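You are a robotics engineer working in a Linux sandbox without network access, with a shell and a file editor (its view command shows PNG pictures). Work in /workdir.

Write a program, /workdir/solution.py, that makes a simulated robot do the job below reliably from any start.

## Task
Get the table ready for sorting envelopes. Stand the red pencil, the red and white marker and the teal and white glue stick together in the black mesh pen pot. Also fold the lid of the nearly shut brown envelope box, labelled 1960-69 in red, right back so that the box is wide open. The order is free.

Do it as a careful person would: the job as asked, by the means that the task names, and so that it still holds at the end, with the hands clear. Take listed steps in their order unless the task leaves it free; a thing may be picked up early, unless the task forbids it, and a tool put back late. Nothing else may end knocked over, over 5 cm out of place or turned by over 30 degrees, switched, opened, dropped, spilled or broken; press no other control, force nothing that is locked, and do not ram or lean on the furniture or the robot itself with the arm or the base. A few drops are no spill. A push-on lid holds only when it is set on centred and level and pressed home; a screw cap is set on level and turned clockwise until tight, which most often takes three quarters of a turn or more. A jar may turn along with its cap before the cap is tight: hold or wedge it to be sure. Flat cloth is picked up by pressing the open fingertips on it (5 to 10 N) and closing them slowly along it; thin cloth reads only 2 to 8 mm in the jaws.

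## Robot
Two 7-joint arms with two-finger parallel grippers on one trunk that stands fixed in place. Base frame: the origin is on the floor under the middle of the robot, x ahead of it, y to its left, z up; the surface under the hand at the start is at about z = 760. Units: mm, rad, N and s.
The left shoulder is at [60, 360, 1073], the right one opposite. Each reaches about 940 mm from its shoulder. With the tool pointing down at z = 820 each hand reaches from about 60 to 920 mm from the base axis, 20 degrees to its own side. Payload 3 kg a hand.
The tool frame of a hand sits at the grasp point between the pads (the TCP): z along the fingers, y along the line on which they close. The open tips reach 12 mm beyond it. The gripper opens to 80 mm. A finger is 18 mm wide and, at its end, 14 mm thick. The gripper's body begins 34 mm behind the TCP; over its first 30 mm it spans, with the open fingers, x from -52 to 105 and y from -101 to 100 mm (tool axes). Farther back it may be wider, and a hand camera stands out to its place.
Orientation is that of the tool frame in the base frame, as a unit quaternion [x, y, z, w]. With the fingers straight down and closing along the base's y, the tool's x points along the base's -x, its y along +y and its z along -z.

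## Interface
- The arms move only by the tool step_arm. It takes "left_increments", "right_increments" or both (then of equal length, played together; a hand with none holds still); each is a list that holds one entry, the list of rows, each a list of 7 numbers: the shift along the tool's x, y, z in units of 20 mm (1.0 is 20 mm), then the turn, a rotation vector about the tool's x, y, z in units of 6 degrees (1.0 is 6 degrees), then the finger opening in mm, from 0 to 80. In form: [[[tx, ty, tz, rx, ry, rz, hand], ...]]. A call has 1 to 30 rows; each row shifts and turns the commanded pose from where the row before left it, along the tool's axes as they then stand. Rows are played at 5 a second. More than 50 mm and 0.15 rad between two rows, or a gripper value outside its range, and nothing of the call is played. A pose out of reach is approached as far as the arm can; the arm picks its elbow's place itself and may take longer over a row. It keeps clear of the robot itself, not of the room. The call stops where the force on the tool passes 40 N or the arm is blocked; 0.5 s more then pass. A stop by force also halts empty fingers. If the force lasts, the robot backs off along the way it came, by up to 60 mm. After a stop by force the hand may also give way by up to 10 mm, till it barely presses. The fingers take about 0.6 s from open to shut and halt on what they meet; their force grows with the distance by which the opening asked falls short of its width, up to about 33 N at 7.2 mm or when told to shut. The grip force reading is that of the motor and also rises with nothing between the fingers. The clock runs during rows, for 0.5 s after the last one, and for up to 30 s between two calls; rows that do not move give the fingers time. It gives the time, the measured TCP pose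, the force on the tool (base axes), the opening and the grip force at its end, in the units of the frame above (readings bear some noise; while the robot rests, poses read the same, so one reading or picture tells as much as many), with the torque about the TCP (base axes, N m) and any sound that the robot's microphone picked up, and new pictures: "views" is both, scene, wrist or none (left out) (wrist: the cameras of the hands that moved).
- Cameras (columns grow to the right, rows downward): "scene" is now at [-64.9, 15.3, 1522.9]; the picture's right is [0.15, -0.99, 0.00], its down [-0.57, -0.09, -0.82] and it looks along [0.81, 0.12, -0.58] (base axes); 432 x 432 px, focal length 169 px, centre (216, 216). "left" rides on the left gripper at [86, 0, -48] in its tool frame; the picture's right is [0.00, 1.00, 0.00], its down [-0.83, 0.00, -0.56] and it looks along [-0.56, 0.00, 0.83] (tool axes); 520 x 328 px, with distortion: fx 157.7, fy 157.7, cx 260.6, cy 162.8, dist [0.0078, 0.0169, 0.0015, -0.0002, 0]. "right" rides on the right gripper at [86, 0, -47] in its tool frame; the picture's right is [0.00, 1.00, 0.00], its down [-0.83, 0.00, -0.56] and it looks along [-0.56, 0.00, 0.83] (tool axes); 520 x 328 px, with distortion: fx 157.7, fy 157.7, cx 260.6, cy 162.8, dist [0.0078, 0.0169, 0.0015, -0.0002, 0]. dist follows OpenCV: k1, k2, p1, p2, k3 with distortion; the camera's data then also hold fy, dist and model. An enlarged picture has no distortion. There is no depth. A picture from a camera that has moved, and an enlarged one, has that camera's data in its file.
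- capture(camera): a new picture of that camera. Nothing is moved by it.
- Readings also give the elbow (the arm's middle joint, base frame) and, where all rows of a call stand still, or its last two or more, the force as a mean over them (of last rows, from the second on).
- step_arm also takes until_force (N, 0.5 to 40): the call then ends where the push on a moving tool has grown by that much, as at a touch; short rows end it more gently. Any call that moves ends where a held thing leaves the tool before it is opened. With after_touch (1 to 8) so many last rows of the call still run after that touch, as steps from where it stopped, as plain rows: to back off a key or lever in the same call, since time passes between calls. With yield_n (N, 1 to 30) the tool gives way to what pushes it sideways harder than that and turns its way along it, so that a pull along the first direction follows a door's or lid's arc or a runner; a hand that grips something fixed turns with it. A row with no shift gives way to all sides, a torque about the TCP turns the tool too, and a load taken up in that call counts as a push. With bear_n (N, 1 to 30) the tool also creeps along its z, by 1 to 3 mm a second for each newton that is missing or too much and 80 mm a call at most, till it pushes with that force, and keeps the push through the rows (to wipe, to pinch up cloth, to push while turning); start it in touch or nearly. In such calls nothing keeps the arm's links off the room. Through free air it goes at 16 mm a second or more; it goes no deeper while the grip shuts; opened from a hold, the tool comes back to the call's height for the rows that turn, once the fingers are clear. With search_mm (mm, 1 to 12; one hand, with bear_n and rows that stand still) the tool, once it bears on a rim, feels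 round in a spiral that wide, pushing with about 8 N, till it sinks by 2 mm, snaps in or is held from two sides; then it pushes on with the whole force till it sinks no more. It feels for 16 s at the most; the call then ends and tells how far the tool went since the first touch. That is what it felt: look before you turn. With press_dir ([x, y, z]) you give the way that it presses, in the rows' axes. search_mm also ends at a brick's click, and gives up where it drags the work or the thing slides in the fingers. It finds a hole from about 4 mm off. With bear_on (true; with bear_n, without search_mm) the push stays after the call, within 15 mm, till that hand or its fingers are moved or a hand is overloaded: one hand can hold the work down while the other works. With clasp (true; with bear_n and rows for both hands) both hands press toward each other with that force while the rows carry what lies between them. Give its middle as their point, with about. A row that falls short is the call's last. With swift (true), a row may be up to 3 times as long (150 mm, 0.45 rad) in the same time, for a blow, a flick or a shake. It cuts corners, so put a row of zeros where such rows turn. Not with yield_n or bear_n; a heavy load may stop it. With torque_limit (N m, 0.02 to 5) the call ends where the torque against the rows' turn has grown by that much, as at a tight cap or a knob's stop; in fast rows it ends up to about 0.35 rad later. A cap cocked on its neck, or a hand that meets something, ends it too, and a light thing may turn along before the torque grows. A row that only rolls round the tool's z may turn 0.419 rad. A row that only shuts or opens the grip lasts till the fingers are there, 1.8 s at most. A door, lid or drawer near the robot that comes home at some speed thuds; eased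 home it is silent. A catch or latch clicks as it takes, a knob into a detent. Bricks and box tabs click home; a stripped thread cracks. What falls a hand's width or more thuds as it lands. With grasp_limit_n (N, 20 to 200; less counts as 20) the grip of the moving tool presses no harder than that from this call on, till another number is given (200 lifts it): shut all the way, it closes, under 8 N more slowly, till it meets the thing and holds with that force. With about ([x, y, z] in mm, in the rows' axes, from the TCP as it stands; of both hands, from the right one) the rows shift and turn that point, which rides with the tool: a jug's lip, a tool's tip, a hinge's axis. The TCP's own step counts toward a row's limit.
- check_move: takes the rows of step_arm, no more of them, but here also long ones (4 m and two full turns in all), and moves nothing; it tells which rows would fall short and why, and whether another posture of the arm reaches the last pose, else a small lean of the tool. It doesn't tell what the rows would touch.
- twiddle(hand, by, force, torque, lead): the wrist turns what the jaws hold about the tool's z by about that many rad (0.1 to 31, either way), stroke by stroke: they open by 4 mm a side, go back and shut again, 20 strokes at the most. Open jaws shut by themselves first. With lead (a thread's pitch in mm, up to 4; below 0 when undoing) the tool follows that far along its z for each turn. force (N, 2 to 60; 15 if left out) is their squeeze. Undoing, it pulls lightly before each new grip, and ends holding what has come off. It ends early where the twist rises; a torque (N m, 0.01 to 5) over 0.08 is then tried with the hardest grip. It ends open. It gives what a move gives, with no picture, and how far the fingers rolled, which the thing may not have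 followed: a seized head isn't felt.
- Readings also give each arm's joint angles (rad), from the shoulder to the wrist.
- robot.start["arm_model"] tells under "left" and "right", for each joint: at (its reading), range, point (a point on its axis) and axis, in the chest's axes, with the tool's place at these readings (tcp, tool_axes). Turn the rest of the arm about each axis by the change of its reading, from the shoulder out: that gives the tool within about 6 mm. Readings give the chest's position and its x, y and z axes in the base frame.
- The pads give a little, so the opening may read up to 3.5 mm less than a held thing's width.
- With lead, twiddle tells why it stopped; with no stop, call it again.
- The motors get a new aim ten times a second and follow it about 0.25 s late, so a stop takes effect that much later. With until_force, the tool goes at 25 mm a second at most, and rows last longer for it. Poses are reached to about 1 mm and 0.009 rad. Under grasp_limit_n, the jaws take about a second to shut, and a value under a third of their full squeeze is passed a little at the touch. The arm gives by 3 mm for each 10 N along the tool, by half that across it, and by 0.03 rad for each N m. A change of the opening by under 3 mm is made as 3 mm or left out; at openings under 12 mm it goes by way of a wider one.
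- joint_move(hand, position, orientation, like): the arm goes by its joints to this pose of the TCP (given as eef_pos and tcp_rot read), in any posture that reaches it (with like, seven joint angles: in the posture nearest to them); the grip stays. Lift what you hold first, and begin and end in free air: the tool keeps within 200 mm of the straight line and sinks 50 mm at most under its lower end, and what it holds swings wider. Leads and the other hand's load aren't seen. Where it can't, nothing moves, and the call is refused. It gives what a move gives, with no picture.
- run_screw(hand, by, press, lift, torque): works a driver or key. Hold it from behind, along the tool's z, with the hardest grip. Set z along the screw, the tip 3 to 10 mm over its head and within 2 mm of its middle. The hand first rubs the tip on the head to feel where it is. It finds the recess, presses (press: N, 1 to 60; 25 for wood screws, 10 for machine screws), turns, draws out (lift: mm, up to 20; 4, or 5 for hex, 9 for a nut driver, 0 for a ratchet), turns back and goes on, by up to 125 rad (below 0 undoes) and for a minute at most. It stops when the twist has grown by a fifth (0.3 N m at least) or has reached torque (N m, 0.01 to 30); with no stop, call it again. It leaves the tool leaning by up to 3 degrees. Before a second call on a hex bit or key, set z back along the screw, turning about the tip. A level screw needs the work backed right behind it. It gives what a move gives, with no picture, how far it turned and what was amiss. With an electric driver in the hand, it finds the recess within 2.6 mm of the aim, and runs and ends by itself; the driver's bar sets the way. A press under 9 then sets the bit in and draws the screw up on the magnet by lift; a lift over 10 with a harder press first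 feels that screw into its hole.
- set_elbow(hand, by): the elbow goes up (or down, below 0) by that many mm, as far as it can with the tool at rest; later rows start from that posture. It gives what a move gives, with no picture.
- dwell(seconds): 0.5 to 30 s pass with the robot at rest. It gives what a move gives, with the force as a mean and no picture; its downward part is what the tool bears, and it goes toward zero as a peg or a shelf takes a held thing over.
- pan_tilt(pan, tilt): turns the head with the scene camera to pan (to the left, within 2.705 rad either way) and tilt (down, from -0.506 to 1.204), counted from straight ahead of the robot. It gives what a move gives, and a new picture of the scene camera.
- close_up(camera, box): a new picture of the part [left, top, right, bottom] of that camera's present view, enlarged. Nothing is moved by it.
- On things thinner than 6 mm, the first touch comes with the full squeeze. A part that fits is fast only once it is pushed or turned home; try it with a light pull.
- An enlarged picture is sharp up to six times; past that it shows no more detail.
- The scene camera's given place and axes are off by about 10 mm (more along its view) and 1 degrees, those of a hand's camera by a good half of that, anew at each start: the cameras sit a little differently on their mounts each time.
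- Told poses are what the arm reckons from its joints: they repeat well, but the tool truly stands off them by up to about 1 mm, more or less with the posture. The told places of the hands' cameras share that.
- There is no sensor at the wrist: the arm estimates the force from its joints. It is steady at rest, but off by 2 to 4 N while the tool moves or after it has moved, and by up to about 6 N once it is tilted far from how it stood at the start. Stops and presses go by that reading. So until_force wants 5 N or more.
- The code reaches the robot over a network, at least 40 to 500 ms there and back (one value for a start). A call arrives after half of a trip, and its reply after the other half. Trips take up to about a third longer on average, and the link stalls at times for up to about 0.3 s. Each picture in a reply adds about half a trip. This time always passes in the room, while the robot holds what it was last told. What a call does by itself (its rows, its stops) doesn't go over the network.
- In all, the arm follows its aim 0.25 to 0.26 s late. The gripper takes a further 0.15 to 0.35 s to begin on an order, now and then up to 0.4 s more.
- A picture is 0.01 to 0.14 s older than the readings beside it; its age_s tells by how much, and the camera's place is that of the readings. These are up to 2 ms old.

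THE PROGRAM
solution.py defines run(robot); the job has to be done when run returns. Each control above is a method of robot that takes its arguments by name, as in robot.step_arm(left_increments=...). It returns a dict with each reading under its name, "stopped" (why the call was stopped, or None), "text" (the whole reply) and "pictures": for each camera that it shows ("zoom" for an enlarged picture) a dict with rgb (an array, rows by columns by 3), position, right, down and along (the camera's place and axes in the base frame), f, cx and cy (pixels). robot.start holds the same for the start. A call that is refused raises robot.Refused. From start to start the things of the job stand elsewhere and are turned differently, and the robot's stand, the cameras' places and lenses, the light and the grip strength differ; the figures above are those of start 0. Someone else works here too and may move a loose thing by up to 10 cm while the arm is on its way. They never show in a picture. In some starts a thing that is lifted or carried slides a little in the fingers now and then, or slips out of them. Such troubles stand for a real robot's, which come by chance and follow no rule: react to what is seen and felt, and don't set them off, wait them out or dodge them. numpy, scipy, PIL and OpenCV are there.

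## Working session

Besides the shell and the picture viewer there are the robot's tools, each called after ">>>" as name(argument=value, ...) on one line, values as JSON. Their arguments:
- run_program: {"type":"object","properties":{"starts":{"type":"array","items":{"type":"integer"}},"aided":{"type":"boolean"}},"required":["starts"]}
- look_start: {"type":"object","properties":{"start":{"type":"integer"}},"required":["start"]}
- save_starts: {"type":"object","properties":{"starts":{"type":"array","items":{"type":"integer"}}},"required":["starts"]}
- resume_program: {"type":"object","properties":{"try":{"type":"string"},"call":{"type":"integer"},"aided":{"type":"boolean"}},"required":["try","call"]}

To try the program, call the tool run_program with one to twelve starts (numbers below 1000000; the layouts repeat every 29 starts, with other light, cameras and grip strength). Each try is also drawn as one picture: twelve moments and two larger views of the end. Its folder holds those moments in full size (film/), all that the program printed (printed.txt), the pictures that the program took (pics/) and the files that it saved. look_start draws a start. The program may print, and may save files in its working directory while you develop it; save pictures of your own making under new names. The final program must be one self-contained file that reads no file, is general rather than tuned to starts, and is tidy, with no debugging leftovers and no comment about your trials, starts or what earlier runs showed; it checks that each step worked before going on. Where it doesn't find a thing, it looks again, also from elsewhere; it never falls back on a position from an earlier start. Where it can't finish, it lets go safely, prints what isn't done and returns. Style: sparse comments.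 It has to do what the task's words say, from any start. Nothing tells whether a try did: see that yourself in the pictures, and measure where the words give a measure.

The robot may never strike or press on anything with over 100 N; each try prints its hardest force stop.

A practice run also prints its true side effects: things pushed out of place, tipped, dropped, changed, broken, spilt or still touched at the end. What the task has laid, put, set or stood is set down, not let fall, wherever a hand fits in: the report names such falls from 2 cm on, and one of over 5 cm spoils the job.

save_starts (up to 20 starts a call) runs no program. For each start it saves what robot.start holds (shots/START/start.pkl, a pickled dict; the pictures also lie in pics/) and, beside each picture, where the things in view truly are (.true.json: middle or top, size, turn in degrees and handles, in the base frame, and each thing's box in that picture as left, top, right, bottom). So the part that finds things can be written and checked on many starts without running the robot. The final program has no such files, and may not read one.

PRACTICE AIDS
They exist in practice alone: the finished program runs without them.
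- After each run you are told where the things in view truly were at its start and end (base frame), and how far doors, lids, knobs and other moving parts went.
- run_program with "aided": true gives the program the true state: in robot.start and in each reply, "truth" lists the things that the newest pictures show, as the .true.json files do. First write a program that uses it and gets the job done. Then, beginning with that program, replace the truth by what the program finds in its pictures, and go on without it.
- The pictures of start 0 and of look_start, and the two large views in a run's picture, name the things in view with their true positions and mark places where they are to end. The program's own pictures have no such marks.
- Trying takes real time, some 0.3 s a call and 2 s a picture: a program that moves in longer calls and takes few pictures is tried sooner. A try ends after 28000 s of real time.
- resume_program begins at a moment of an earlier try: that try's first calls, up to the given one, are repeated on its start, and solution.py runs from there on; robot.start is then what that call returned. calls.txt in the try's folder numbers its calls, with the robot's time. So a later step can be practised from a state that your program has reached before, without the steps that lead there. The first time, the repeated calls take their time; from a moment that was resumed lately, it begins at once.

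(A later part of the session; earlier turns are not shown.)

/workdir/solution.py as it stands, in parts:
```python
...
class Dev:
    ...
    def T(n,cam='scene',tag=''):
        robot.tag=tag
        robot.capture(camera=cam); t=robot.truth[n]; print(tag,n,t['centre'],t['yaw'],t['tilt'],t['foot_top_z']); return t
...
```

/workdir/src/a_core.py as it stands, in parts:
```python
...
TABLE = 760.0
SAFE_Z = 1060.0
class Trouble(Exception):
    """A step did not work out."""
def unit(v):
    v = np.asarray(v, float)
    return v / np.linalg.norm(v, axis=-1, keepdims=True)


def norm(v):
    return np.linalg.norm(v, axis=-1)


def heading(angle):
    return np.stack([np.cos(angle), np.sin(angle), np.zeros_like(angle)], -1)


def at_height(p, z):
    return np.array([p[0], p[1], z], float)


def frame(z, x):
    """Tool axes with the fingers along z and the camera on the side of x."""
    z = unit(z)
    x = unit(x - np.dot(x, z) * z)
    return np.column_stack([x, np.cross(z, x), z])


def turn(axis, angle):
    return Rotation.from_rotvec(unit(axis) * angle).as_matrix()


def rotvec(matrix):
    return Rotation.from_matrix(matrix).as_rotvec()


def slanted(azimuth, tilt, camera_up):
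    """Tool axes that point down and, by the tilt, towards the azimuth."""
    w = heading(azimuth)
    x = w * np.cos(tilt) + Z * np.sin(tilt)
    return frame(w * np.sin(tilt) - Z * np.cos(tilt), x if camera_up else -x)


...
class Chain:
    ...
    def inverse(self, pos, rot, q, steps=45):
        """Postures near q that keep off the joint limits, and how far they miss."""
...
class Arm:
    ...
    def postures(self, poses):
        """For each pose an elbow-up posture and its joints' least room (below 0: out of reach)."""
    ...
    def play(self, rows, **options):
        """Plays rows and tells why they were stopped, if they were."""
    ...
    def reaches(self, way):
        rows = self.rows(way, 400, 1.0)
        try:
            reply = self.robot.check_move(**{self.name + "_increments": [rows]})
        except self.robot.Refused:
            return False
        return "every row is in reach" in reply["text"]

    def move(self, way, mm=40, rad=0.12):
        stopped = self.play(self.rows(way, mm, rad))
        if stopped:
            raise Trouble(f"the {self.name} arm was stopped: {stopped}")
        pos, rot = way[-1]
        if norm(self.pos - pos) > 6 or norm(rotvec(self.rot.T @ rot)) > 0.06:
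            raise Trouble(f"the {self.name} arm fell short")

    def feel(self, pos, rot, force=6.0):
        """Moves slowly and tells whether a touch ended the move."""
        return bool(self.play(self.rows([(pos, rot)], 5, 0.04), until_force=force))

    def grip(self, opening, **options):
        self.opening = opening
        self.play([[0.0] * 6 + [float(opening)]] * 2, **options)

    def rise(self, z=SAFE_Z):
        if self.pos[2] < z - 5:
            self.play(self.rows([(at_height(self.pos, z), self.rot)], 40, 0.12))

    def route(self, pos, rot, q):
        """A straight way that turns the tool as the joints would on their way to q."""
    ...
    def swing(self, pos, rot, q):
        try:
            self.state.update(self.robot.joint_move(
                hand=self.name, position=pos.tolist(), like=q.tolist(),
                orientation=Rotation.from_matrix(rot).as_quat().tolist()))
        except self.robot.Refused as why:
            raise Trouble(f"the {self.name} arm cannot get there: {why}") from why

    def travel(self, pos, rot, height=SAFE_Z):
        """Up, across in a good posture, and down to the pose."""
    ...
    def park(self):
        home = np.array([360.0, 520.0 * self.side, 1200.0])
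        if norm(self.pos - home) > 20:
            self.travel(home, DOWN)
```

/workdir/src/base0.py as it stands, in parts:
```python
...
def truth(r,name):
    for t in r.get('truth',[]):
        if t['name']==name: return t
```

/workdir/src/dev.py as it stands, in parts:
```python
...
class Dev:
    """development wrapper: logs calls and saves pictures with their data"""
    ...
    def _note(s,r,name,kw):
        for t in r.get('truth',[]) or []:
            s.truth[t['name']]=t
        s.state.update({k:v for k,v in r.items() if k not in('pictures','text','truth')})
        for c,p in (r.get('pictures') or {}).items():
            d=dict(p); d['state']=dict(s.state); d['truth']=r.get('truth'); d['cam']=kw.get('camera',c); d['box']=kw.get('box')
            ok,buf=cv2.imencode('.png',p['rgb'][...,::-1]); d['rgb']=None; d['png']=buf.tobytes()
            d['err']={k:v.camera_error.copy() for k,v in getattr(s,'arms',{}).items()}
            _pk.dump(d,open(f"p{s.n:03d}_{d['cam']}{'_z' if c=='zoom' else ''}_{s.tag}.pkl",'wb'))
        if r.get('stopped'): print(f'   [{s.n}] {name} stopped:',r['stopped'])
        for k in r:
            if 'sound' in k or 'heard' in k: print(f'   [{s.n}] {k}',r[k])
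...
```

View /workdir/view/m.png

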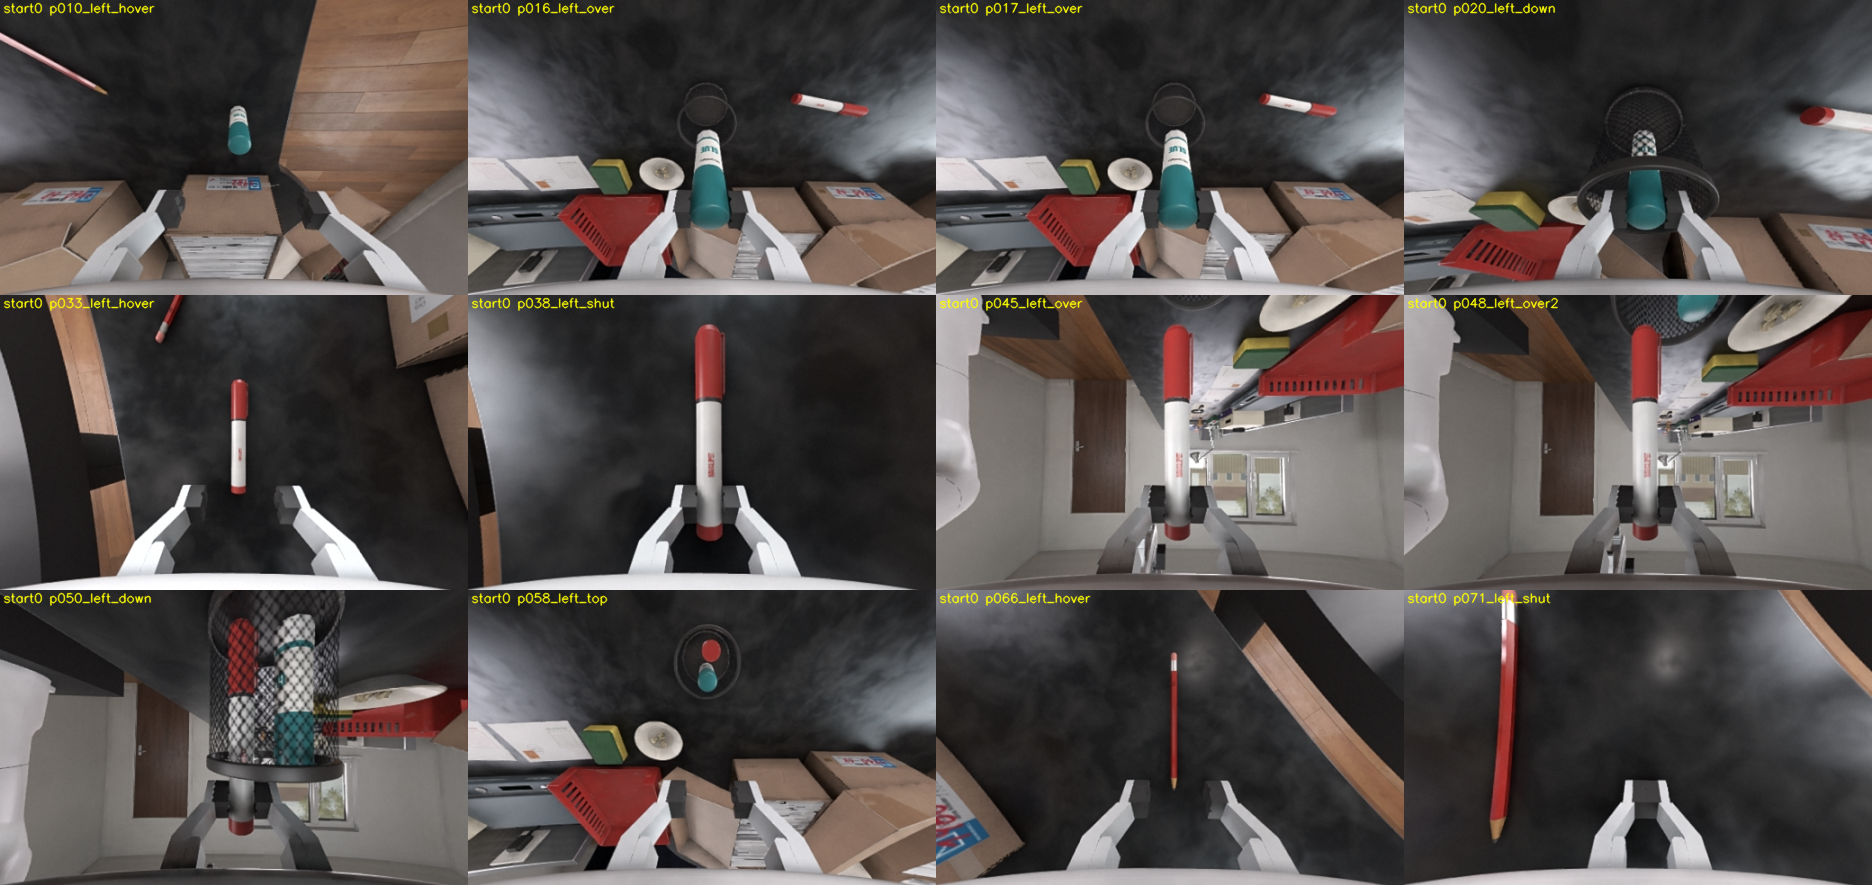

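```bash
cd /workdir && cat > src/b_things.py <<'EOF'


# ---------------------------------------------------------------- things

@dataclass(frozen=True)
class Kind:
    """A rod-shaped thing; its parts are (from, to, radius, colour), counted from its cap or point."""
    name: str
    length: float
    radius: float
    inset: float
    parts: tuple


GLUE = Kind("glue stick", 97, 12.4, 12, ((0, 39, 12.4, "teal"), (39, 97, 12, "white")))
MARKER = Kind("marker", 135, 9, 20, ((0, 46, 9, "red"), (49, 127, 8.5, "white"), (127, 135, 8, "red")))
PENCIL = Kind("pencil", 172, 3.8, 26, ((0, 14, 2, "other"), (14, 151, 3.8, "red"), (151, 172, 3.8, "other")))
KINDS = (GLUE, MARKER, PENCIL)

POT_RADIUS, POT_INSIDE, POT_FLOOR, POT_RIM = 40.0, 36.0, TABLE + 4, TABLE + 98
LID_WIDTH, LID_LENGTH, SKIRT_OUT, SKIRT_DEPTH, HINGE_Z = 181.0, 392.0, 189.0, 62.0, TABLE + 123


@dataclass
class Rod:
    head: np.ndarray
    tail: np.ndarray

    @property
    def middle(self):
        return (self.head + self.tail) / 2

    @property
    def axis(self):
        return unit(self.tail - self.head)

    @property
    def standing(self):
        return abs(self.axis[2]) > 0.7

    def moved(self, pos, rot):
        return Rod(pos + rot @ self.head, pos + rot @ self.tail)

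    def seen_from(self, pos, rot):
        return Rod(rot.T @ (self.head - pos), rot.T @ (self.tail - pos))

    def apart(self, other):
        return max(norm(self.head - other.head), norm(self.tail - other.tail))

    def distance(self, points):
        along = np.clip((points - self.head) @ self.axis, 0, norm(self.tail - self.head))
        return norm(points - self.head - along[..., None] * self.axis)


@dataclass
class Box:
    """The envelope box: the near end of its hinge, the hinge's heading and the lid's angle."""
    x: float
    y: float
    yaw: float
    angle: float

    def place(self, local):
        return np.array([self.x, self.y, 0]) + np.asarray(local, float) @ turn(Z, self.yaw).T

    def on_lid(self, back, out, up, angle=None):
        """A point that lies back along the hinge, out from it, and up from the lid's top."""
        a = np.radians(self.angle if angle is None else angle)
        return self.place([back, up * np.sin(a) - out * np.cos(a), HINGE_Z + out * np.sin(a) + up * np.cos(a)])


def hand_outline(opening):
    """Points on the hand, its camera and the wrist, in the tool frame."""
    def grid(xs, ys, zs):
        return np.stack(np.meshgrid(xs, ys, zs), -1).reshape(-1, 3)

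    across, ring = np.linspace(-101, 101, 13), heading(np.arange(16) * np.pi / 8)
    tips, roots = opening / 2 + 14, opening / 2 + 26
    return np.vstack([
        grid([-9, 9], [-tips, tips, -opening / 2, opening / 2], [12, -6]), grid([-10, 10], [-roots, roots], [-28]),
        grid([-20, 0, 20], across, [-34]), grid([-30, 30], across, [-65, -100]),
        grid([-52], [-17, 0, 17], [-45, -68, -90]), grid([72, 88, 105], [-16, 16], [-33, -68]), [[52, 0, -75]],
        90 * ring - 118 * Z, 60 * ring - 170 * Z])


def column_distance(points, centre, radius, top):
    return np.hypot(np.maximum(norm(points[..., :2] - centre[:2]) - radius, 0), np.maximum(points[..., 2] - top, 0))
EOF
cat > src/c_view.py <<'EOF'


# ---------------------------------------------------------------- cameras

class View:
    """A picture with its camera; the error is a shift and a turn along the camera's own axes."""

    def __init__(self, picture, error=np.zeros(6)):
        axes = frame(picture["along"], np.asarray(picture["right"], float))
        self.centre = picture["position"] + axes @ error[:3]
        self.axes = axes @ Rotation.from_rotvec(error[3:]).as_matrix()
        self.f, self.middle = picture["f"], np.array([picture["cx"], picture["cy"]])
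        self.rgb = picture["rgb"]
        if picture.get("dist") is not None:
            lens = np.array([[self.f, 0, self.middle[0]], [0, picture["fy"], self.middle[1]], [0, 0, 1]])
            plain = lens.copy()
            plain[1, 1] = self.f
            self.rgb = cv2.undistort(self.rgb, lens, np.asarray(picture["dist"], float), None, plain)
        self.size = np.array(self.rgb.shape[1::-1])

    def project(self, points):
        local = (points - self.centre) @ self.axes
        depth = local[..., 2:]
        return np.where(depth > 5, self.f * local[..., :2] / np.maximum(depth, 5) + self.middle, -1e4)

    def rays(self, pixels):
        flat = (np.asarray(pixels, float) - self.middle) / self.f
        return unit(np.concatenate([flat, np.ones_like(flat[..., :1])], -1) @ self.axes.T)

    def on_level(self, pixels, z):
        rays = self.rays(pixels)
        return self.centre + rays * (z - self.centre[2]) / np.minimum(rays[..., 2:], -1e-3)

    def sees(self, points):
        pixels = self.project(points)
        return ((pixels > 2) & (pixels < self.size - 2)).all(-1)

    def sample(self, image, points):
        """The image's values where the points show; nan where they don't."""
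        pixels = (self.project(points) - 0.5).astype(np.float32).reshape(-1, 2)
        rows = -(-len(pixels) // 1024)
        pixels = np.resize(pixels, (rows, 1024, 2))
        values = cv2.remap(image, pixels, None, cv2.INTER_LINEAR, borderValue=(np.nan,) * 4)
        return values.reshape(rows * 1024, -1)[:points[..., 0].size].reshape(points.shape[:-1] + image.shape[2:])


class Cameras:
    def __init__(self, robot, state, arms):
        self.robot, self.state = robot, state
        self.mounts = {}
        for arm in arms:
            view = View(robot.start["pictures"][arm.name])
            self.mounts[arm.name] = (view, arm.rot.T @ (view.centre - arm.pos), arm.rot.T @ view.axes)

    def tool_for(self, arm, eye, rot):
        """The tool's place that brings the hand's camera to the eye point."""
        return eye - rot @ self.mounts[arm.name][1]

    def wide(self, arm):
        return View(self.robot.capture(camera=arm.name)["pictures"][arm.name], arm.camera_error)

    def close(self, arm, points):
        """A picture by the hand's camera, enlarged around the points."""
        view, shift, axes = self.mounts[arm.name]
        view.centre, view.axes = arm.pos + arm.rot @ shift, arm.rot @ axes
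        pixels = np.clip(view.project(points), 0, view.size)
        low, high = pixels.min(0) - 12, pixels.max(0) + 12
        half = view.size * np.clip(((high - low) / view.size).max(), 0.2, 1) / 2
        middle = np.clip((low + high) / 2, half, view.size - half)
        reply = self.robot.close_up(camera=arm.name, box=[*(middle - half).tolist(), *(middle + half).tolist()])
        return View(reply["pictures"]["zoom"], arm.camera_error)

    def head(self, points, zoom):
        """A picture by the head's camera, pieced together from enlarged parts that cover the points."""
        aim = points.mean(0) - [-60, 0, 1510]
        reply = self.robot.pan_tilt(pan=float(np.arctan2(aim[1], aim[0])), tilt=float(np.arctan2(-aim[2], norm(aim[:2]))))
        self.state.update(reply)
        view = View(reply["pictures"]["scene"])
        pixels = np.clip(view.project(points), 0, view.size)
        side = view.size[0] * min(1, view.f / zoom)
        low = np.minimum(pixels.min(0), view.size - side)
        span = np.maximum(pixels.max(0) - low, side)
        scale = zoom / view.f
        whole = np.zeros((*np.round(span * scale).astype(int)[::-1], 3), np.uint8)
        middle = (view.middle - low) * scale
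        corners = [np.linspace(0, s - side, int(np.ceil((s - 3) / (side - 2)))) for s in span]
        for left in low[0] + corners[0]:
            for top in low[1] + corners[1]:
                part = self.robot.close_up(camera="scene", box=[float(v) for v in (left, top, left + side, top + side)])
                part = View(part["pictures"]["zoom"])
                k = zoom / part.f
                warp = np.column_stack([k * np.eye(2), middle - 0.5 - k * (part.middle - 0.5)])
                cv2.warpAffine(part.rgb, warp, whole.shape[1::-1], whole, borderMode=cv2.BORDER_TRANSPARENT)
        view.rgb, view.f, view.middle, view.size = whole, zoom, middle, np.array(whole.shape[1::-1])
        return view
EOF
cat > src/e_job.py <<'EOF'


# ---------------------------------------------------------------- the job

WORK_AREA = np.array([[x, y, z] for x in (190, 740) for y in (-640, 600) for z in (TABLE, TABLE + 140)])


@dataclass
class Grasp:
    arm: Arm
    pos: np.ndarray
    rot: np.ndarray
    direct: bool


def around(points, margin):
    points = np.atleast_2d(points)
    return np.vstack([points + margin * step for step in (X, -X, Y, -Y)])


def hang(held):
    """The held rod's far end in the tool frame, and the tilt of the tool that stands it upright."""
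    foot, top = sorted((held.head, held.tail), key=norm, reverse=True)
    return foot, np.arctan2(foot[0] - top[0], foot[2] - top[2])


class Job:
    def __init__(self, robot):
        self.state = dict(robot.start)
        self.left, self.right = self.arms = [Arm(robot, self.state, name) for name in ("left", "right")]
        self.cameras = Cameras(robot, self.state, self.arms)
        self.pot = self.box = self.pot_view = None
        self.rods, self.inside, self.held = {}, set(), {}
        self.lid_open = False

    # -- finding things

    def calibrate(self, arm):
        self.make_way(arm)
        views = []
        for x, y, z, yaw, tilt in ((470, 250, 1070, 180, 0), (500, 380, 1060, 115, 10), (520, 60, 1070, 245, 10),
                                   (610, 220, 1060, 180, 35), (560, 200, 1090, 90, 35), (470, 200, 1060, 215, -22)):
            pose = np.array([x, y * arm.side, z], float), slanted(np.radians(yaw * arm.side), np.radians(tilt), True)
            if views:
                arm.move([pose])
            else:
                arm.travel(*pose)
            views.append(self.cameras.wide(arm))
        arm.camera_error = camera_error(views)

    def make_way(self, arm=None):
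        for other in self.arms:
            if other is not arm:
                other.park()

    def survey(self):
        """Looks over the table with the head, both arms out of the way."""
        self.make_way()
        view = self.cameras.head(WORK_AREA, 560)
        self.box = find_box(view, self.box) or self.box
        self.note(view, np.array([470.0, -20.0, TABLE]), (290, 630))

    def note(self, view, centre, span):
        pot = find_pot(view, centre, span)
        if pot is not None and (self.pot is None or norm(pot - self.pot) > 30):
            self.pot, self.pot_view = pot, None
        for kind in KINDS:
            if kind not in self.inside:
                rod = find_rod(view, kind, centre, span)
                if rod:
                    self.rods[kind] = rod

    def hover(self, eye):
        """Brings a hand's camera to the eye point, looking straight down."""
        options = []
        for arm in self.arms:
            rots = [slanted(a, np.radians(34), True) for a in np.radians(np.arange(0, 360, 30))]
            poses = [(self.cameras.tool_for(arm, eye, rot), rot) for rot in rots]
            q, room = arm.postures(poses)
            cost = 0.06 * np.abs(q - arm.joints).sum(1) - np.minimum(room, 0.5) + 9 * (room < 0.1)
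            options.append((cost.min(), arm, poses[cost.argmin()]))
        _, arm, pose = min(options, key=lambda option: option[0])
        self.make_way(arm)
        arm.travel(*pose, height=pose[0][2])
        return arm

    def search(self, found):
        """Looks with the head, then from above with the hands, till the test is met."""
        if found():
            return
        self.survey()
        for y in (-200, 150, -480, 430):
            if found():
                return
            spot = np.array([440.0, y, TABLE])
            arm = self.hover(spot + 390 * Z)
            self.note(self.cameras.close(arm, around(spot, 260)), spot, (290, 290))
        if not found():
            raise Trouble("not found on the table")

    def inspect_pot(self):
        """Looks into the pot from above: its exact place and what stands in it."""
        for _ in range(4):
            self.search(lambda: self.pot is not None)
            arm = self.hover(at_height(self.pot, TABLE + 400))
            view = self.cameras.close(arm, around(at_height(self.pot, POT_RIM), 85))
            expected, self.pot = self.pot, find_pot(view, self.pot, (45, 45))
            if self.pot is None:
                self.pot = find_pot(self.cameras.close(arm, around(expected, 230)), expected, (150, 150))
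            elif norm(self.pot - expected) < 25:
                self.pot_view, self.inside = view, pot_contents(view, self.pot)
                self.rods = {kind: rod for kind, rod in self.rods.items() if kind not in self.inside}
                return
        raise Trouble("the pen pot was not found")

    # -- planning

    def clearance(self, poses, opening, without=()):
        """The hand's least distance from what stands on the table, for each pose."""
        outline = hand_outline(opening)
        points = np.array([pos + outline @ rot.T for pos, rot in poses])
        gaps = [np.full(points.shape[:2], 100.0)]
        if self.pot is not None:
            gaps.append(column_distance(points, self.pot, POT_RADIUS, POT_RIM + 3))
            for kind in self.inside - {GLUE}:
                gaps.append(column_distance(points, self.pot, POT_RADIUS + kind.length - 130, TABLE + kind.length))
        for kind, rod in self.rods.items():
            if kind not in without:
                gaps.append(rod.distance(points) - kind.radius)
        if self.box and self.box not in without:
            local = (points - [self.box.x, self.box.y, 0]) @ turn(Z, self.box.yaw)
            above = np.maximum(points[..., 2] - HINGE_Z - SKIRT_DEPTH, 0)
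            beside = np.maximum(-SKIRT_OUT - 12 - local[..., 1], 0)
            gaps.append(np.hypot(above, np.minimum(np.hypot(np.maximum(-9 - local[..., 0], 0), beside),
                                                   np.maximum(24 - local[..., 0], 0))))
        return np.min(gaps, 0).min(1)

    def rate(self, arm, poses, opening, without=()):
        """How well each pose suits the arm; below 0 where it does not."""
        room = arm.postures(poses)[1]
        clear = self.clearance(poses, opening, without)
        return np.where((room > 0.15) & (clear > 5), np.minimum(room, 0.6) + np.minimum(clear, 25) / 20, -9)

    def plan_grasp(self, kind, prefer=None):
        """A grasp from which the rod can go into the pot, or else one to bring it to a better place."""
        rod, options = self.rods[kind], []
        if rod.standing:
            top = at_height(rod.middle, TABLE + kind.length - 5)
            options += [(top, slanted(a, 0, False), 0, 0) for a in np.radians(np.arange(0, 360, 15))]
        else:
            for top, down in ((rod.tail, -rod.axis), (rod.head, rod.axis)):
                azimuth = np.arctan2(down[1], down[0])
                for tilt in np.radians([44, 35, 26, 0]):
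                    z = TABLE + 12 * np.cos(tilt) + 9 * np.sin(tilt)
                    rot = slanted(azimuth, tilt, True)
                    if tilt:
                        options.append((at_height(top + kind.inset * down, z), rot, np.pi / 2 - tilt, 1.5 * tilt))
                    for share in (0.12, 0.3, 0.5, 0.7, 0.88):
                        options.append((at_height(top + share * kind.length * down, z), rot, None,
                                        -abs(share - 0.5) - tilt))
        best = (0, None)
        for arm in self.arms:
            rating = self.rate(arm, [option[:2] for option in options], 2 * kind.radius + 26, [kind])
            over_pot = at_height(self.pot, POT_FLOOR + kind.length - kind.inset)
            at_pot = {None: -1}
            for (pos, rot, upright, merit), score in zip(options, rating):
                if upright not in at_pot:
                    rots = [slanted(a, upright, False) for a in np.radians(np.arange(0, 360, 30))]
                    at_pot[upright] = arm.postures([(over_pot, r) for r in rots])[1].max()
                direct = at_pot[upright] > 0.3
                if score > 0:
                    score += 5 + merit + direct * (10 + min(at_pot[upright], 0.6))
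                    if prefer and prefer.arm is arm:
                        score += 0.5 - 0.3 * norm(rotvec(prefer.rot.T @ rot))
                    if score > best[0]:
                        best = (score, Grasp(arm, pos, rot, direct))
        if best[1] is None:
            raise Trouble(f"no way to grasp the {kind.name}")
        return best[1]

    # -- handling the rods

    def look_again(self, arm, kind, span):
        """Looks for the rod near its place and tells by how much that has changed."""
        before = self.rods.pop(kind)
        rod = find_rod(self.cameras.close(arm, around([before.head, before.tail], span + 15)), kind,
                       before.middle, (span, span))
        if rod is None:
            rod = find_rod(self.cameras.wide(arm), kind, before.middle, (140, 140))
        if rod is None:
            raise Trouble(f"the {kind.name} is not where it was")
        self.rods[kind] = rod
        return rod.apart(before)

    def pick(self, kind):
        grasp = None
        for _ in range(6):
            grasp = self.plan_grasp(kind, grasp)
            arm = grasp.arm
            self.make_way(arm)
            arm.grip(2 * kind.radius + 26 + 25 * self.rods[kind].standing)
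            above = at_height(grasp.pos, max(grasp.pos[2] + 60, POT_RIM + 35))
            if norm(arm.pos - above) < 130 and norm(rotvec(arm.rot.T @ grasp.rot)) < 0.6:
                arm.move([(at_height(arm.pos, above[2]), arm.rot), (above, grasp.rot)])
            else:
                arm.travel(above, grasp.rot)
            if self.look_again(arm, kind, 45) < 3 or norm(self.rods[kind].middle - above) < 0:
                if self.close_on(kind, grasp):
                    return grasp
                arm.rise(above[2])
        raise Trouble(f"the {kind.name} could not be grasped")

    def close_on(self, kind, grasp):
        """Lowers the open fingers round the rod, looking on the way, and shuts them if it is still there."""
        arm, standing = grasp.arm, self.rods[kind].standing
        if arm.feel(grasp.pos + 26 * Z, grasp.rot, 8) or self.look_again(arm, kind, 25) > 6:
            return False
        touched = arm.feel(grasp.pos - (0 if standing else 4) * Z, grasp.rot, 6)
        if touched and (standing or arm.pos[2] > grasp.pos[2] + 4):
            return False
        if self.look_again(arm, kind, 25) > 6:
            return False
        if not standing:
            arm.move([(at_height(grasp.pos, max(arm.pos[2] + 0.3, grasp.pos[2])), grasp.rot)])
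        opening = arm.opening
        arm.grip(0)
        if not self.grips(arm, kind):
            arm.grip(opening)
            return False
        held = self.rods.pop(kind).seen_from(arm.pos, arm.rot)
        held.head[1] = held.tail[1] = 0
        self.held[arm] = (kind, held)
        return True

    @staticmethod
    def grips(arm, kind):
        return 2 * kind.radius - 4.5 < arm.gap < 2 * kind.radius + 4

    def check_hold(self, arm, look=True):
        """Makes sure that the rod is still in the fingers, and sees how it sits in them."""
        kind, held = self.held[arm]
        if arm.gap < 1.5 or (kind is not PENCIL and arm.gap < kind.radius):
            del self.held[arm]
            raise Trouble(f"the {kind.name} slipped out of the fingers")
        if look:
            rod = held.moved(arm.pos, arm.rot)
            view = self.cameras.close(arm, np.vstack([around([rod.head, rod.tail], 22), arm.pos]))
            held = find_held(view, kind, held, arm.pos, arm.rot)
            self.held[arm] = (kind, held)
        return held

    def carry(self, arm, pos, rot, then=()):
        """Takes the held rod over everything on the table to a pose, from which the arm can go on as given."""
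        held = self.held[arm][1]
        q = arm.postures(list(then[-1:]) or [(pos, rot)])[0]
        q = arm.chain.inverse(pos, rot, q, 20)[0][0]
        top = POT_RIM + 25 + max([0] + [kind.length - 95 for kind in self.inside])
        ends = np.array([held.head, held.tail, 15 * Z])
        way = [(arm.pos, arm.rot)] + arm.route(pos, rot, q)
        way = [(at_height(p, max(p[2], top - (ends @ r.T)[:, 2].min())), r) for p, r in way] + [(pos, rot)]
        arm.move(way[:1], mm=25)
        self.check_hold(arm, look=False)
        if arm.reaches(way[1:] + list(then)):
            arm.move(way[1:], mm=30, rad=0.1)
        else:
            arm.rise(SAFE_Z + 50)
            arm.swing(at_height(pos, SAFE_Z + 50), rot, q)
            arm.move([(pos, rot)], mm=30)
        self.check_hold(arm, look=False)

    def free_spots(self, kind):
        """Places in the pot, counted from its middle, with the most room first."""
        spots = np.array([r * heading(a) for r in (0, 8, 14, 18, 22, 25) for a in np.radians(np.arange(0, 360, 10))])
        room = np.minimum(room_in_pot(self.pot_view, self.pot, spots), POT_INSIDE + 1 - norm(spots)) - kind.radius
        room = np.minimum(room, 6.5) + 0.2 * room + 0.15 * norm(spots) if kind is not PENCIL else room
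        return spots[np.argsort(-room)]

    def insert(self, arm, kind):
        """Stands the held rod on the floor of the pot and lets go."""
        spots = self.free_spots(kind)
        for _ in range(3):
            spot = spots[0]
            foot, upright = hang(self.check_hold(arm))
            azimuths = np.radians(np.arange(0, 360, 15))
            poses = []
            for a in azimuths:
                # A short rod goes in aslant, so that the fingers fit in the mouth of the pot.
                lean = np.radians(7) if kind is GLUE and abs(upright) < 0.35 else 0
                place = 17 * heading(a) if lean and not self.inside else spot
                rot = slanted(a, upright + lean, False)
                poses.append((at_height(self.pot + place, POT_FLOOR + 25 * (kind is GLUE)) - rot @ foot, rot, place))
            q, room = arm.postures([pose[:2] for pose in poses])
            inside, self.inside = self.inside, set()
            clear = self.clearance([(p + 14 * Z, r) for p, r, _ in poses], arm.gap + 8)
            self.inside = inside
            best = np.argmax(np.minimum(room, 0.6) + np.minimum(clear, 12) / 10 - 0.04 * np.abs(q - arm.joints).sum(1)
                             - 9 * (room < 0.15))
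            if room[best] < 0.15:
                raise Trouble(f"the pen pot is out of the {arm.name} arm's reach")
            if self.lower_into_pot(arm, kind, azimuths[best], poses[best][2], lean):
                return
            spots = spots[norm(spots - spot) > 12]
        raise Trouble(f"the {kind.name} would not go into the pot")

    def lower_into_pot(self, arm, kind, azimuth, spot, lean):
        top = POT_RIM + 22 + max([0] + [other.length - 95 for other in self.inside])

        def pose(z, peek=False):
            foot, upright = hang(self.held[arm][1])
            rot = slanted(azimuth, min(upright + lean, np.radians(22)) if peek else upright + lean, False)
            return at_height(self.pot + spot, z) - rot @ foot, rot

        self.carry(arm, *pose(top, True), then=[pose(top), pose(POT_FLOOR)])
        for _ in range(4):
            before = pose(top, True)[0]
            self.follow_pot(arm)
            self.check_hold(arm)
            if norm(pose(top, True)[0] - before) < 8:
                break
            arm.move([pose(top, True)], mm=20)
        arm.move([pose(top)], mm=15, rad=0.08)
        planned = self.held[arm][1]
        if self.check_hold(arm).apart(planned) > 2:
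            arm.move([pose(top)], mm=15, rad=0.08)
        arm.feel(*pose(POT_FLOOR - 8))
        if arm.gap < 1.5:
            self.check_hold(arm, look=False)
        rod = self.held[arm][1].moved(arm.pos, arm.rot)
        foot = min(rod.head, rod.tail, key=lambda end: end[2])
        if foot[2] > POT_FLOOR + 19:
            arm.move([(arm.pos + (top - foot[2]) * Z, arm.rot)], mm=20)
            return False
        if kind is not GLUE and norm(spot) > 5:
            tip = turn(np.cross(Z, spot), np.arctan2(max(POT_INSIDE - 3 - kind.radius - norm(spot), 0), 94))
            arm.move([(foot + 1.5 * Z + tip @ (arm.pos - foot), tip @ arm.rot)], mm=4, rad=0.03)
        self.let_go(arm, 6 if kind is GLUE else 12)
        return True

    def follow_pot(self, arm):
        pot = find_pot(self.cameras.close(arm, around([self.pot, at_height(self.pot, POT_RIM)], 62)), self.pot, (20, 20))
        if pot is None:
            pot = find_pot(self.cameras.wide(arm), self.pot, (130, 130))
        if pot is None:
            self.pot = self.pot_view = None
            raise Trouble("the pen pot is not where it was")
        if self.pot_view:
            self.pot_view.centre = self.pot_view.centre + pot - self.pot
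        self.pot = pot

    def let_go(self, arm, by):
        arm.grip(arm.gap + by)
        self.held.pop(arm, None)
        arm.move([(arm.pos - 32 * arm.rot[:, 2] + 8 * Z, arm.rot)], mm=10)
        arm.rise(TABLE + 240)

    def set_down(self, arm):
        """Puts the held rod on a free part of the table that both arms reach, upright or flat as suits the grip."""
        kind = self.held[arm][0]
        held = self.check_hold(arm)
        foot, upright = hang(held)
        standing = kind is GLUE and abs(upright) < 0.6
        tilt = upright if standing else np.clip(abs(upright) - np.pi / 2, -np.radians(44), np.radians(44))
        tilt *= 1 if standing else np.sign(upright)
        rots = [slanted(a, tilt, False) for a in np.radians(np.arange(0, 360, 30))]
        far = self.box.x - 130 if self.box else 480
        spots = np.array([[x, y, TABLE] for x in np.linspace(far - 140, far, 3) for y in np.arange(-180, 181, 45)])
        outline = hand_outline(arm.gap + 20)
        poses = []
        for rot in rots:
            rod = held.moved(np.zeros(3), rot)
            drop = min(min(rod.head[2], rod.tail[2]) - kind.radius * (not standing), (outline @ rot.T)[:, 2].min())
            poses += [(at_height(spot - rod.middle, TABLE - drop), rot) for spot in spots]
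        others = [rod.distance(spots) for rod in self.rods.values()] + [np.full(len(spots), 150.0)]
        if self.pot is not None:
            others.append(norm(spots - self.pot) - POT_RADIUS)
        free = np.tile(np.min(others, 0) / 60 - np.abs(spots[:, 1]) / 400, len(rots))
        rating = self.rate(arm, poses, arm.gap + 20) + free
        pos, rot = poses[rating.argmax()]
        self.carry(arm, pos + 40 * Z, rot, then=[(pos, rot)])
        arm.feel(pos - 6 * Z, rot)
        self.check_hold(arm, look=False)
        self.rods[kind] = held.moved(arm.pos, arm.rot)
        self.let_go(arm, 20)

    def stand(self, kind):
        for _ in range(4):
            if self.pot_view is None:
                self.inspect_pot()
            if kind in self.inside:
                return
            self.search(lambda: kind in self.rods)
            grasp = self.pick(kind)
            grasp.arm.move([(grasp.arm.pos + 30 * Z, grasp.arm.rot)], mm=10)
            if grasp.direct:
                self.insert(grasp.arm, kind)
                self.pot_view = None
            else:
                self.set_down(grasp.arm)
        raise Trouble(f"the {kind.name} is not in the pot")

    # -- the lid

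    def measure_box(self):
        """Looks at the box's front from near by with the right hand."""
        for _ in range(3):
            self.search(lambda: self.box is not None)
            before, arm = self.box, self.right
            rot = slanted(before.yaw, 0, False)
            self.make_way(arm)
            arm.travel(self.cameras.tool_for(arm, before.place([-190, -110, TABLE + 340]), rot), rot)
            corners = np.array([before.place([x, y, z]) for x in (-30, 150) for y in (-260, 70)
                                for z in (TABLE, HINGE_Z + 70)])
            self.box = fit_box(self.cameras.close(arm, corners), before)
            if self.box and np.hypot(self.box.x - before.x, self.box.y - before.y) < 45:
                return
        raise Trouble("the envelope box was not found")

    def lifter(self, angle, camera_up):
        """The pose in which the slanted fingers of the right hand bear the near corner of the lid's skirt."""
        tilt = np.radians(np.interp(angle, [18, 110], [40, 60]))
        rot = slanted(self.box.yaw + np.pi / 2, tilt, camera_up)
        edge = self.box.on_lid(-3, SKIRT_OUT, -SKIRT_DEPTH, angle)
        return edge + rot @ [-9 if camera_up else 9, 0, 7], rot

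    def catcher(self, angle):
        """The pose in which the slanted fingers of the left hand bear the outer edge of the lid's top."""
        rot = slanted(self.box.yaw - np.pi / 2, np.pi / 4, True)
        if angle < 135:
            return self.box.on_lid(50, LID_WIDTH - 18, 2, angle) - rot @ [9, 0, 12], rot
        return self.box.on_lid(50, LID_WIDTH, 2, angle) + rot @ [-9, 0, 6], rot

    def fold_lid(self):
        """The right hand lifts the lid over its balance; the left one catches it and eases it down."""
        self.measure_box()
        box, left, right = self.box, self.left, self.right
        if box.angle < 165:
            start = min(box.angle, 95) - 1.5
            camera_up = self.clearance([self.lifter(start, False)], 0, [box])[0] < 8
            pos, rot = self.lifter(start, camera_up)
            right.grip(0)
            right.travel(pos - 32 * rot[:, 2] + 25 * Z, rot, SAFE_Z + 70 * (start > 40))
            if right.feel(pos - 28 * rot[:, 2], rot, 8) or right.feel(pos, rot, 8):
                raise Trouble("the fingers did not get under the lid")
            right.move([self.lifter(a, camera_up) for a in np.linspace(start, 88, 24)], mm=12)

            pos, rot = self.catcher(113)
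            aside = box.place(Y) - box.place(0 * Y)
            left.grip(0)
            left.travel(pos + 90 * aside + 30 * Z, rot)
            left.move([(pos, rot)], mm=20)
            right.move([self.lifter(a, camera_up) for a in np.linspace(88, 106, 10)], mm=6)
            right.move([(right.pos - 90 * aside + 50 * Z, right.rot)], mm=25)
            left.move([self.catcher(a) for a in np.linspace(113, 170.5, 20)], mm=12)
            left.move([(left.pos + 32 * aside, rot)], mm=3)
            left.move([(left.pos + 20 * aside + 100 * Z, rot)], mm=25)
        self.check_lid()
        if not self.lid_open:
            raise Trouble("the lid is not wide open")

    def check_lid(self):
        self.make_way()
        corners = np.array([self.box.place([x, y, z]) for x in (-60, 400) for y in (-250, 250)
                            for z in (TABLE, HINGE_Z + 100)])
        seen = find_box(self.cameras.head(corners, 560), self.box)
        self.lid_open = bool(seen and seen.angle > 165)
        if seen:
            self.box.angle = seen.angle

    # -- all of it

    def recover(self):
        """Puts down what is held, takes the hands up and forgets what may have moved."""
        for arm in self.arms:
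            for step in (self.set_down, self.set_down, self.lower_and_release):
                try:
                    if arm in self.held:
                        step(arm)
                except Trouble as why:
                    print(why)
            arm.play(arm.rows([(arm.pos - 25 * arm.rot[:, 2], arm.rot)], 15, 0.1))
            arm.rise()
        self.rods, self.pot_view = {}, None

    def lower_and_release(self, arm):
        arm.feel(at_height(arm.pos, TABLE), arm.rot)
        self.let_go(arm, 20)

    def attempt(self, step, *args, tries=4):
        for _ in range(tries):
            try:
                return step(*args)
            except Trouble as why:
                print(why)
                self.recover()

    def run(self):
        for arm in self.arms:
            self.attempt(self.calibrate, arm)
        self.attempt(self.survey)
        for _ in range(2):
            self.attempt(self.stand, GLUE)
            if not self.lid_open:
                self.attempt(self.fold_lid, tries=3)
            self.attempt(self.stand, MARKER)
            self.attempt(self.stand, PENCIL)
            if self.lid_open and len(self.inside) == len(KINDS):
                break
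        self.attempt(self.make_way)
        missing = [f"the {kind.name} is not in the pen pot" for kind in KINDS if kind not in self.inside]
        missing += [] if self.lid_open else ["the lid is not folded back"]
        print("Not done: " + "; ".join(missing) if missing else "Done.")


def run(robot):
    Job(robot).run()
EOF
cat > src/d_truth.py <<'EOF'

NAMES={GLUE:'glue stick',MARKER:'marker pen',PENCIL:'pencil'}
def true_rod(kind,hint=None):
    t=DEV.truth.get(NAMES[kind])
    if t is None: return None
    c=np.array(t['centre']); h=t['foot_top_z'][1]-t['foot_top_z'][0]
    if kind is GLUE:
        if t['tilt']<3: u=Z
        elif hint is not None: u=hint
        else: u=heading(np.radians(t['yaw']))
    else:
        if h<2*kind.radius+5: u=heading(np.radians(t['yaw']))
        else:
            el=np.radians(t['tilt']); 
            opts=[a*heading(np.radians(t['yaw']))*np.cos(e)+b*Z*np.sin(e) for a in(1,-1) for b in (1,-1) for e in (el,)]
            u=max(opts,key=lambda o:o@hint) if hint is not None else opts[0]
    return Rod(c+u*kind.length/2,c-u*kind.length/2)
def camera_error(views): return np.zeros(6)
def find_box(view,near):
    t=DEV.truth['sixties envelope box lid']; return Box(t['pivot'][0]-196,t['pivot'][1],0.,t['now'])
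fit_box=find_box
def find_pot(view,centre,span):
    if 'pen pot' not in DEV.truth: return None
    p=at_height(DEV.truth['pen pot']['centre'],TABLE)
    return p if (np.abs(p-centre)[:2]<span).all() else None
def find_rod(view,kind,centre,span):
    r=true_rod(kind)
    return r if r and (np.abs(r.middle-centre)[:2]<span).all() else None
def find_held(view,kind,held,pos,rot):
    t=DEV.truth[NAMES[kind]]
    c=rot.T@(np.array(t['centre'])-pos)
    print('   held',DEV.n,kind.name,'centre in tool',c.round(1),'was',held.middle.round(1),'tilt',t['tilt'],'exp',round(np.degrees(np.arcsin(abs((rot@held.axis)[2])))),'gap',DEV.state['left_finger_gap'],DEV.state['right_finger_gap'])
    c[1]=0
    if norm(c-held.middle)<2: return held
    foot,top=sorted((held.head,held.tail),key=norm,reverse=True)
    u=unit(foot-top); piv=top-(top@u)*u
    u2=unit(c-piv); s=np.sign(u@held.axis)
    return Rod(c-s*u2*kind.length/2,c+s*u2*kind.length/2)
def pot_contents(view,pot):
    return {k for k in KINDS if NAMES[k] in DEV.truth and norm(np.array(DEV.truth[NAMES[k]]['centre'])[:2]-pot[:2])<45 and DEV.truth[NAMES[k]]['centre'][2]>795}
def room_in_pot(view,pot,spots):
    d=[np.full(len(spots),50.)]
    for k in pot_contents(view,pot):
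        d.append(norm((pot+spots-DEV.truth[NAMES[k]]['centre'])[:,:2])-k.radius)
    return np.min(d,0)
EOF
cat > src/z_dev.py <<'EOF'

import functools as _ft, time as _time
def _trace(cls,names):
    for n in names:
        def mk(f,n):
            @_ft.wraps(f)
            def g(self,*a,**k):
                old=DEV.tag; DEV.tag=n.replace('_','')+''.join('-'+x.name.split()[0] for x in a if isinstance(x,Kind))
                if n in ('stand','fold_lid','set_down','insert','recover','survey'): print(f"[{DEV.n} t={DEV.state['time_s']}] {DEV.tag}")
                try:
                    r=f(self,*a,**k)
                    if n=='plan_grasp': print('   grasp',r.arm.name,r.pos.round(),'z',r.rot[:,2].round(2),'direct',r.direct)
                    return r
                finally: DEV.tag=old
            return g
        setattr(cls,n,mk(getattr(cls,n),n))
_trace(Job,['calibrate','survey','search','inspect_pot','plan_grasp','look_again','check_hold','insert','follow_pot','set_down','stand','measure_box','fold_lid','check_lid','recover'])
def run(robot):
    global DEV
    np.set_printoptions(precision=2,suppress=True)
    DEV=Dev(robot)
    job=Job(DEV); DEV.arms={a.name:a for a in job.arms}
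    t=_time.time(); job.run()
    print('real',round(_time.time()-t),'cpu',round(_time.process_time()))
    for n in ('glue stick','marker pen','pencil','pen pot'):
        if n in DEV.truth: t=DEV.truth[n]; print('  end',n,t['centre'],t['tilt'],t['foot_top_z'])
EOF
sed -i "s/if r.get('stopped'): print(f'   \[{s.n}\] {name} stopped:',r\['stopped'\])/if r.get('stopped') and 'as much as was asked' not in r['stopped']: print(f'   [{s.n}] {name} stopped:',r['stopped'])/" src/dev.py
sed -i 's/ or norm(self.rods\[kind\].middle - above) < 0:/:/' src/e_job.py
cat src/a_core.py src/b_things.py src/c_view.py src/d_truth.py src/e_job.py src/dev.py src/z_dev.py > solution.py; python3 -c "import solution"
```

```text
(no output)
```

>>> run_program(starts=[0], aided=true)

```text
start 0: the program ran to its end; ended at 265 s after 162 calls; force stops 1, the hardest at 40 N; side effects: none; picture: runs/011_start0/film.png
truly, at the start (base frame, mm): glue stick middle [501.0, 443.0, 808.0], turned -95.0 degrees; pen pot middle [446.0, -254.0, 809.0], turned -67.0 degrees; marker pen middle [446.0, -26.0, 769.0], turned 79.0 degrees; pencil middle [419.0, 183.0, 764.0], turned 53.0 degrees; sixties envelope box lid middle [839.0, 85.0, 907.0], turned to 18.2 degrees (shut 0.0, open 178.0); first-day cover stack middle [695.0, -88.0, 820.0], turned -88.0 degrees; first-day cover stack middle [706.0, -88.0, 820.0], turned -88.0 degrees; first-day cover stack middle [721.0, -87.0, 820.0], turned -88.0 degrees; first-day cover stack middle [736.0, -87.0, 820.0], turned -88.0 degrees; first-day cover stack middle [749.0, -86.0, 820.0], turned -88.0 degrees; first-day cover stack middle [761.0, -86.0, 820.0], turned -88.0 degrees; first-day cover stack middle [775.0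, -86.0, 820.0], turned -88.0 degrees; first-day cover stack middle [788.0, -85.0, 820.0], turned -88.0 degrees; first-day cover middle [795.0, -85.0, 821.0], turned -88.0 degrees; first-day cover stack middle [802.0, -85.0, 820.0], turned -88.0 degrees
truly, at the end (base frame, mm): glue stick middle [462.0, -253.0, 812.0], turned 165.0 degrees; pen pot middle [446.0, -254.0, 809.0], turned -67.0 degrees; marker pen middle [428.0, -249.0, 831.0], turned -99.0 degrees; pencil middle [435.0, -282.0, 848.0], turned -114.0 degrees; sixties envelope box lid middle [839.0, 304.0, 894.0], turned to 180.1 degrees (shut 0.0, open 178.0)
truly, parts that move: sixties envelope box lid turns from 0 (shut) to 178 (open) degrees: 18.2 at the start, 18.2 to 180.1 on the way, 180.1 at the end
[30 t=50.5] survey
[36 t=56.0] stand-glue
   grasp left [501. 443. 852.] z [-0.  0. -1.] direct True
[51 t=78.3] insert-glue
   held 52 glue stick centre in tool [ 0.4  1.1 43. ] was [ 0.7  0.  43.9] tilt 1 exp 90 gap 24.2 80.0
   held 57 glue stick centre in tool [ 1.3  0.1 43.5] was [ 0.7  0.  43.9] tilt 7 exp 83 gap 23.8 80.0
   held 59 glue stick centre in tool [ 0.1 -0.3 43.6] was [ 0.7  0.  43.9] tilt 7 exp 83 gap 23.8 80.0
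[67 t=100.7] foldlid
[95 t=158.1] stand-marker
   grasp left [455.  21. 775.] z [-0.13 -0.68 -0.72] direct True
   [102] step_arm stopped: stopped in row 6 (left hand): the force on the tool passed its limit at 40 N (the readings are from after the stop); the commanded pose is now the measured one
[106 t=175.2] insert-marker
   held 107 marker centre in tool [28.9  0.9 38.4] was [29.   0.  37.4] tilt 0 exp 0 gap 19.5 0.0
   held 113 marker centre in tool [29.5 -0.7 38. ] was [29.   0.  37.4] tilt 66 exp 66 gap 19.5 0.0
   held 115 marker centre in tool [30.7 -1.2 36.8] was [29.   0.  37.4] tilt 90 exp 90 gap 19.5 0.0
[126 t=206.6] stand-pencil
   grasp left [455. 231. 775.] z [-0.42 -0.55 -0.72] direct True
[139 t=226.5] insert-pencil
   held 140 pencil centre in tool [34.6 -0.1 50.2] was [34.4  0.  50. ] tilt 4 exp 0 gap 5.9 0.0
   held 146 pencil centre in tool [35.2 -0.3 49.6] was [34.4  0.  50. ] tilt 66 exp 66 gap 5.9 0.0
   held 148 pencil centre in tool [35.2 -0.1 49.9] was [34.4  0.  50. ] tilt 90 exp 90 gap 5.9 0.0
Done.
real 230 cpu 2
  end glue stick [462.0, -253.0, 812.0] 0 [764.0, 861.0]
  end marker pen [428.0, -249.0, 831.0] 90 [764.0, 899.0]
  end pencil [435.0, -282.0, 848.0] 76 [764.0, 932.0]
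  end pen pot [446.0, -254.0, 809.0] 0 [760.0, 858.0]
```

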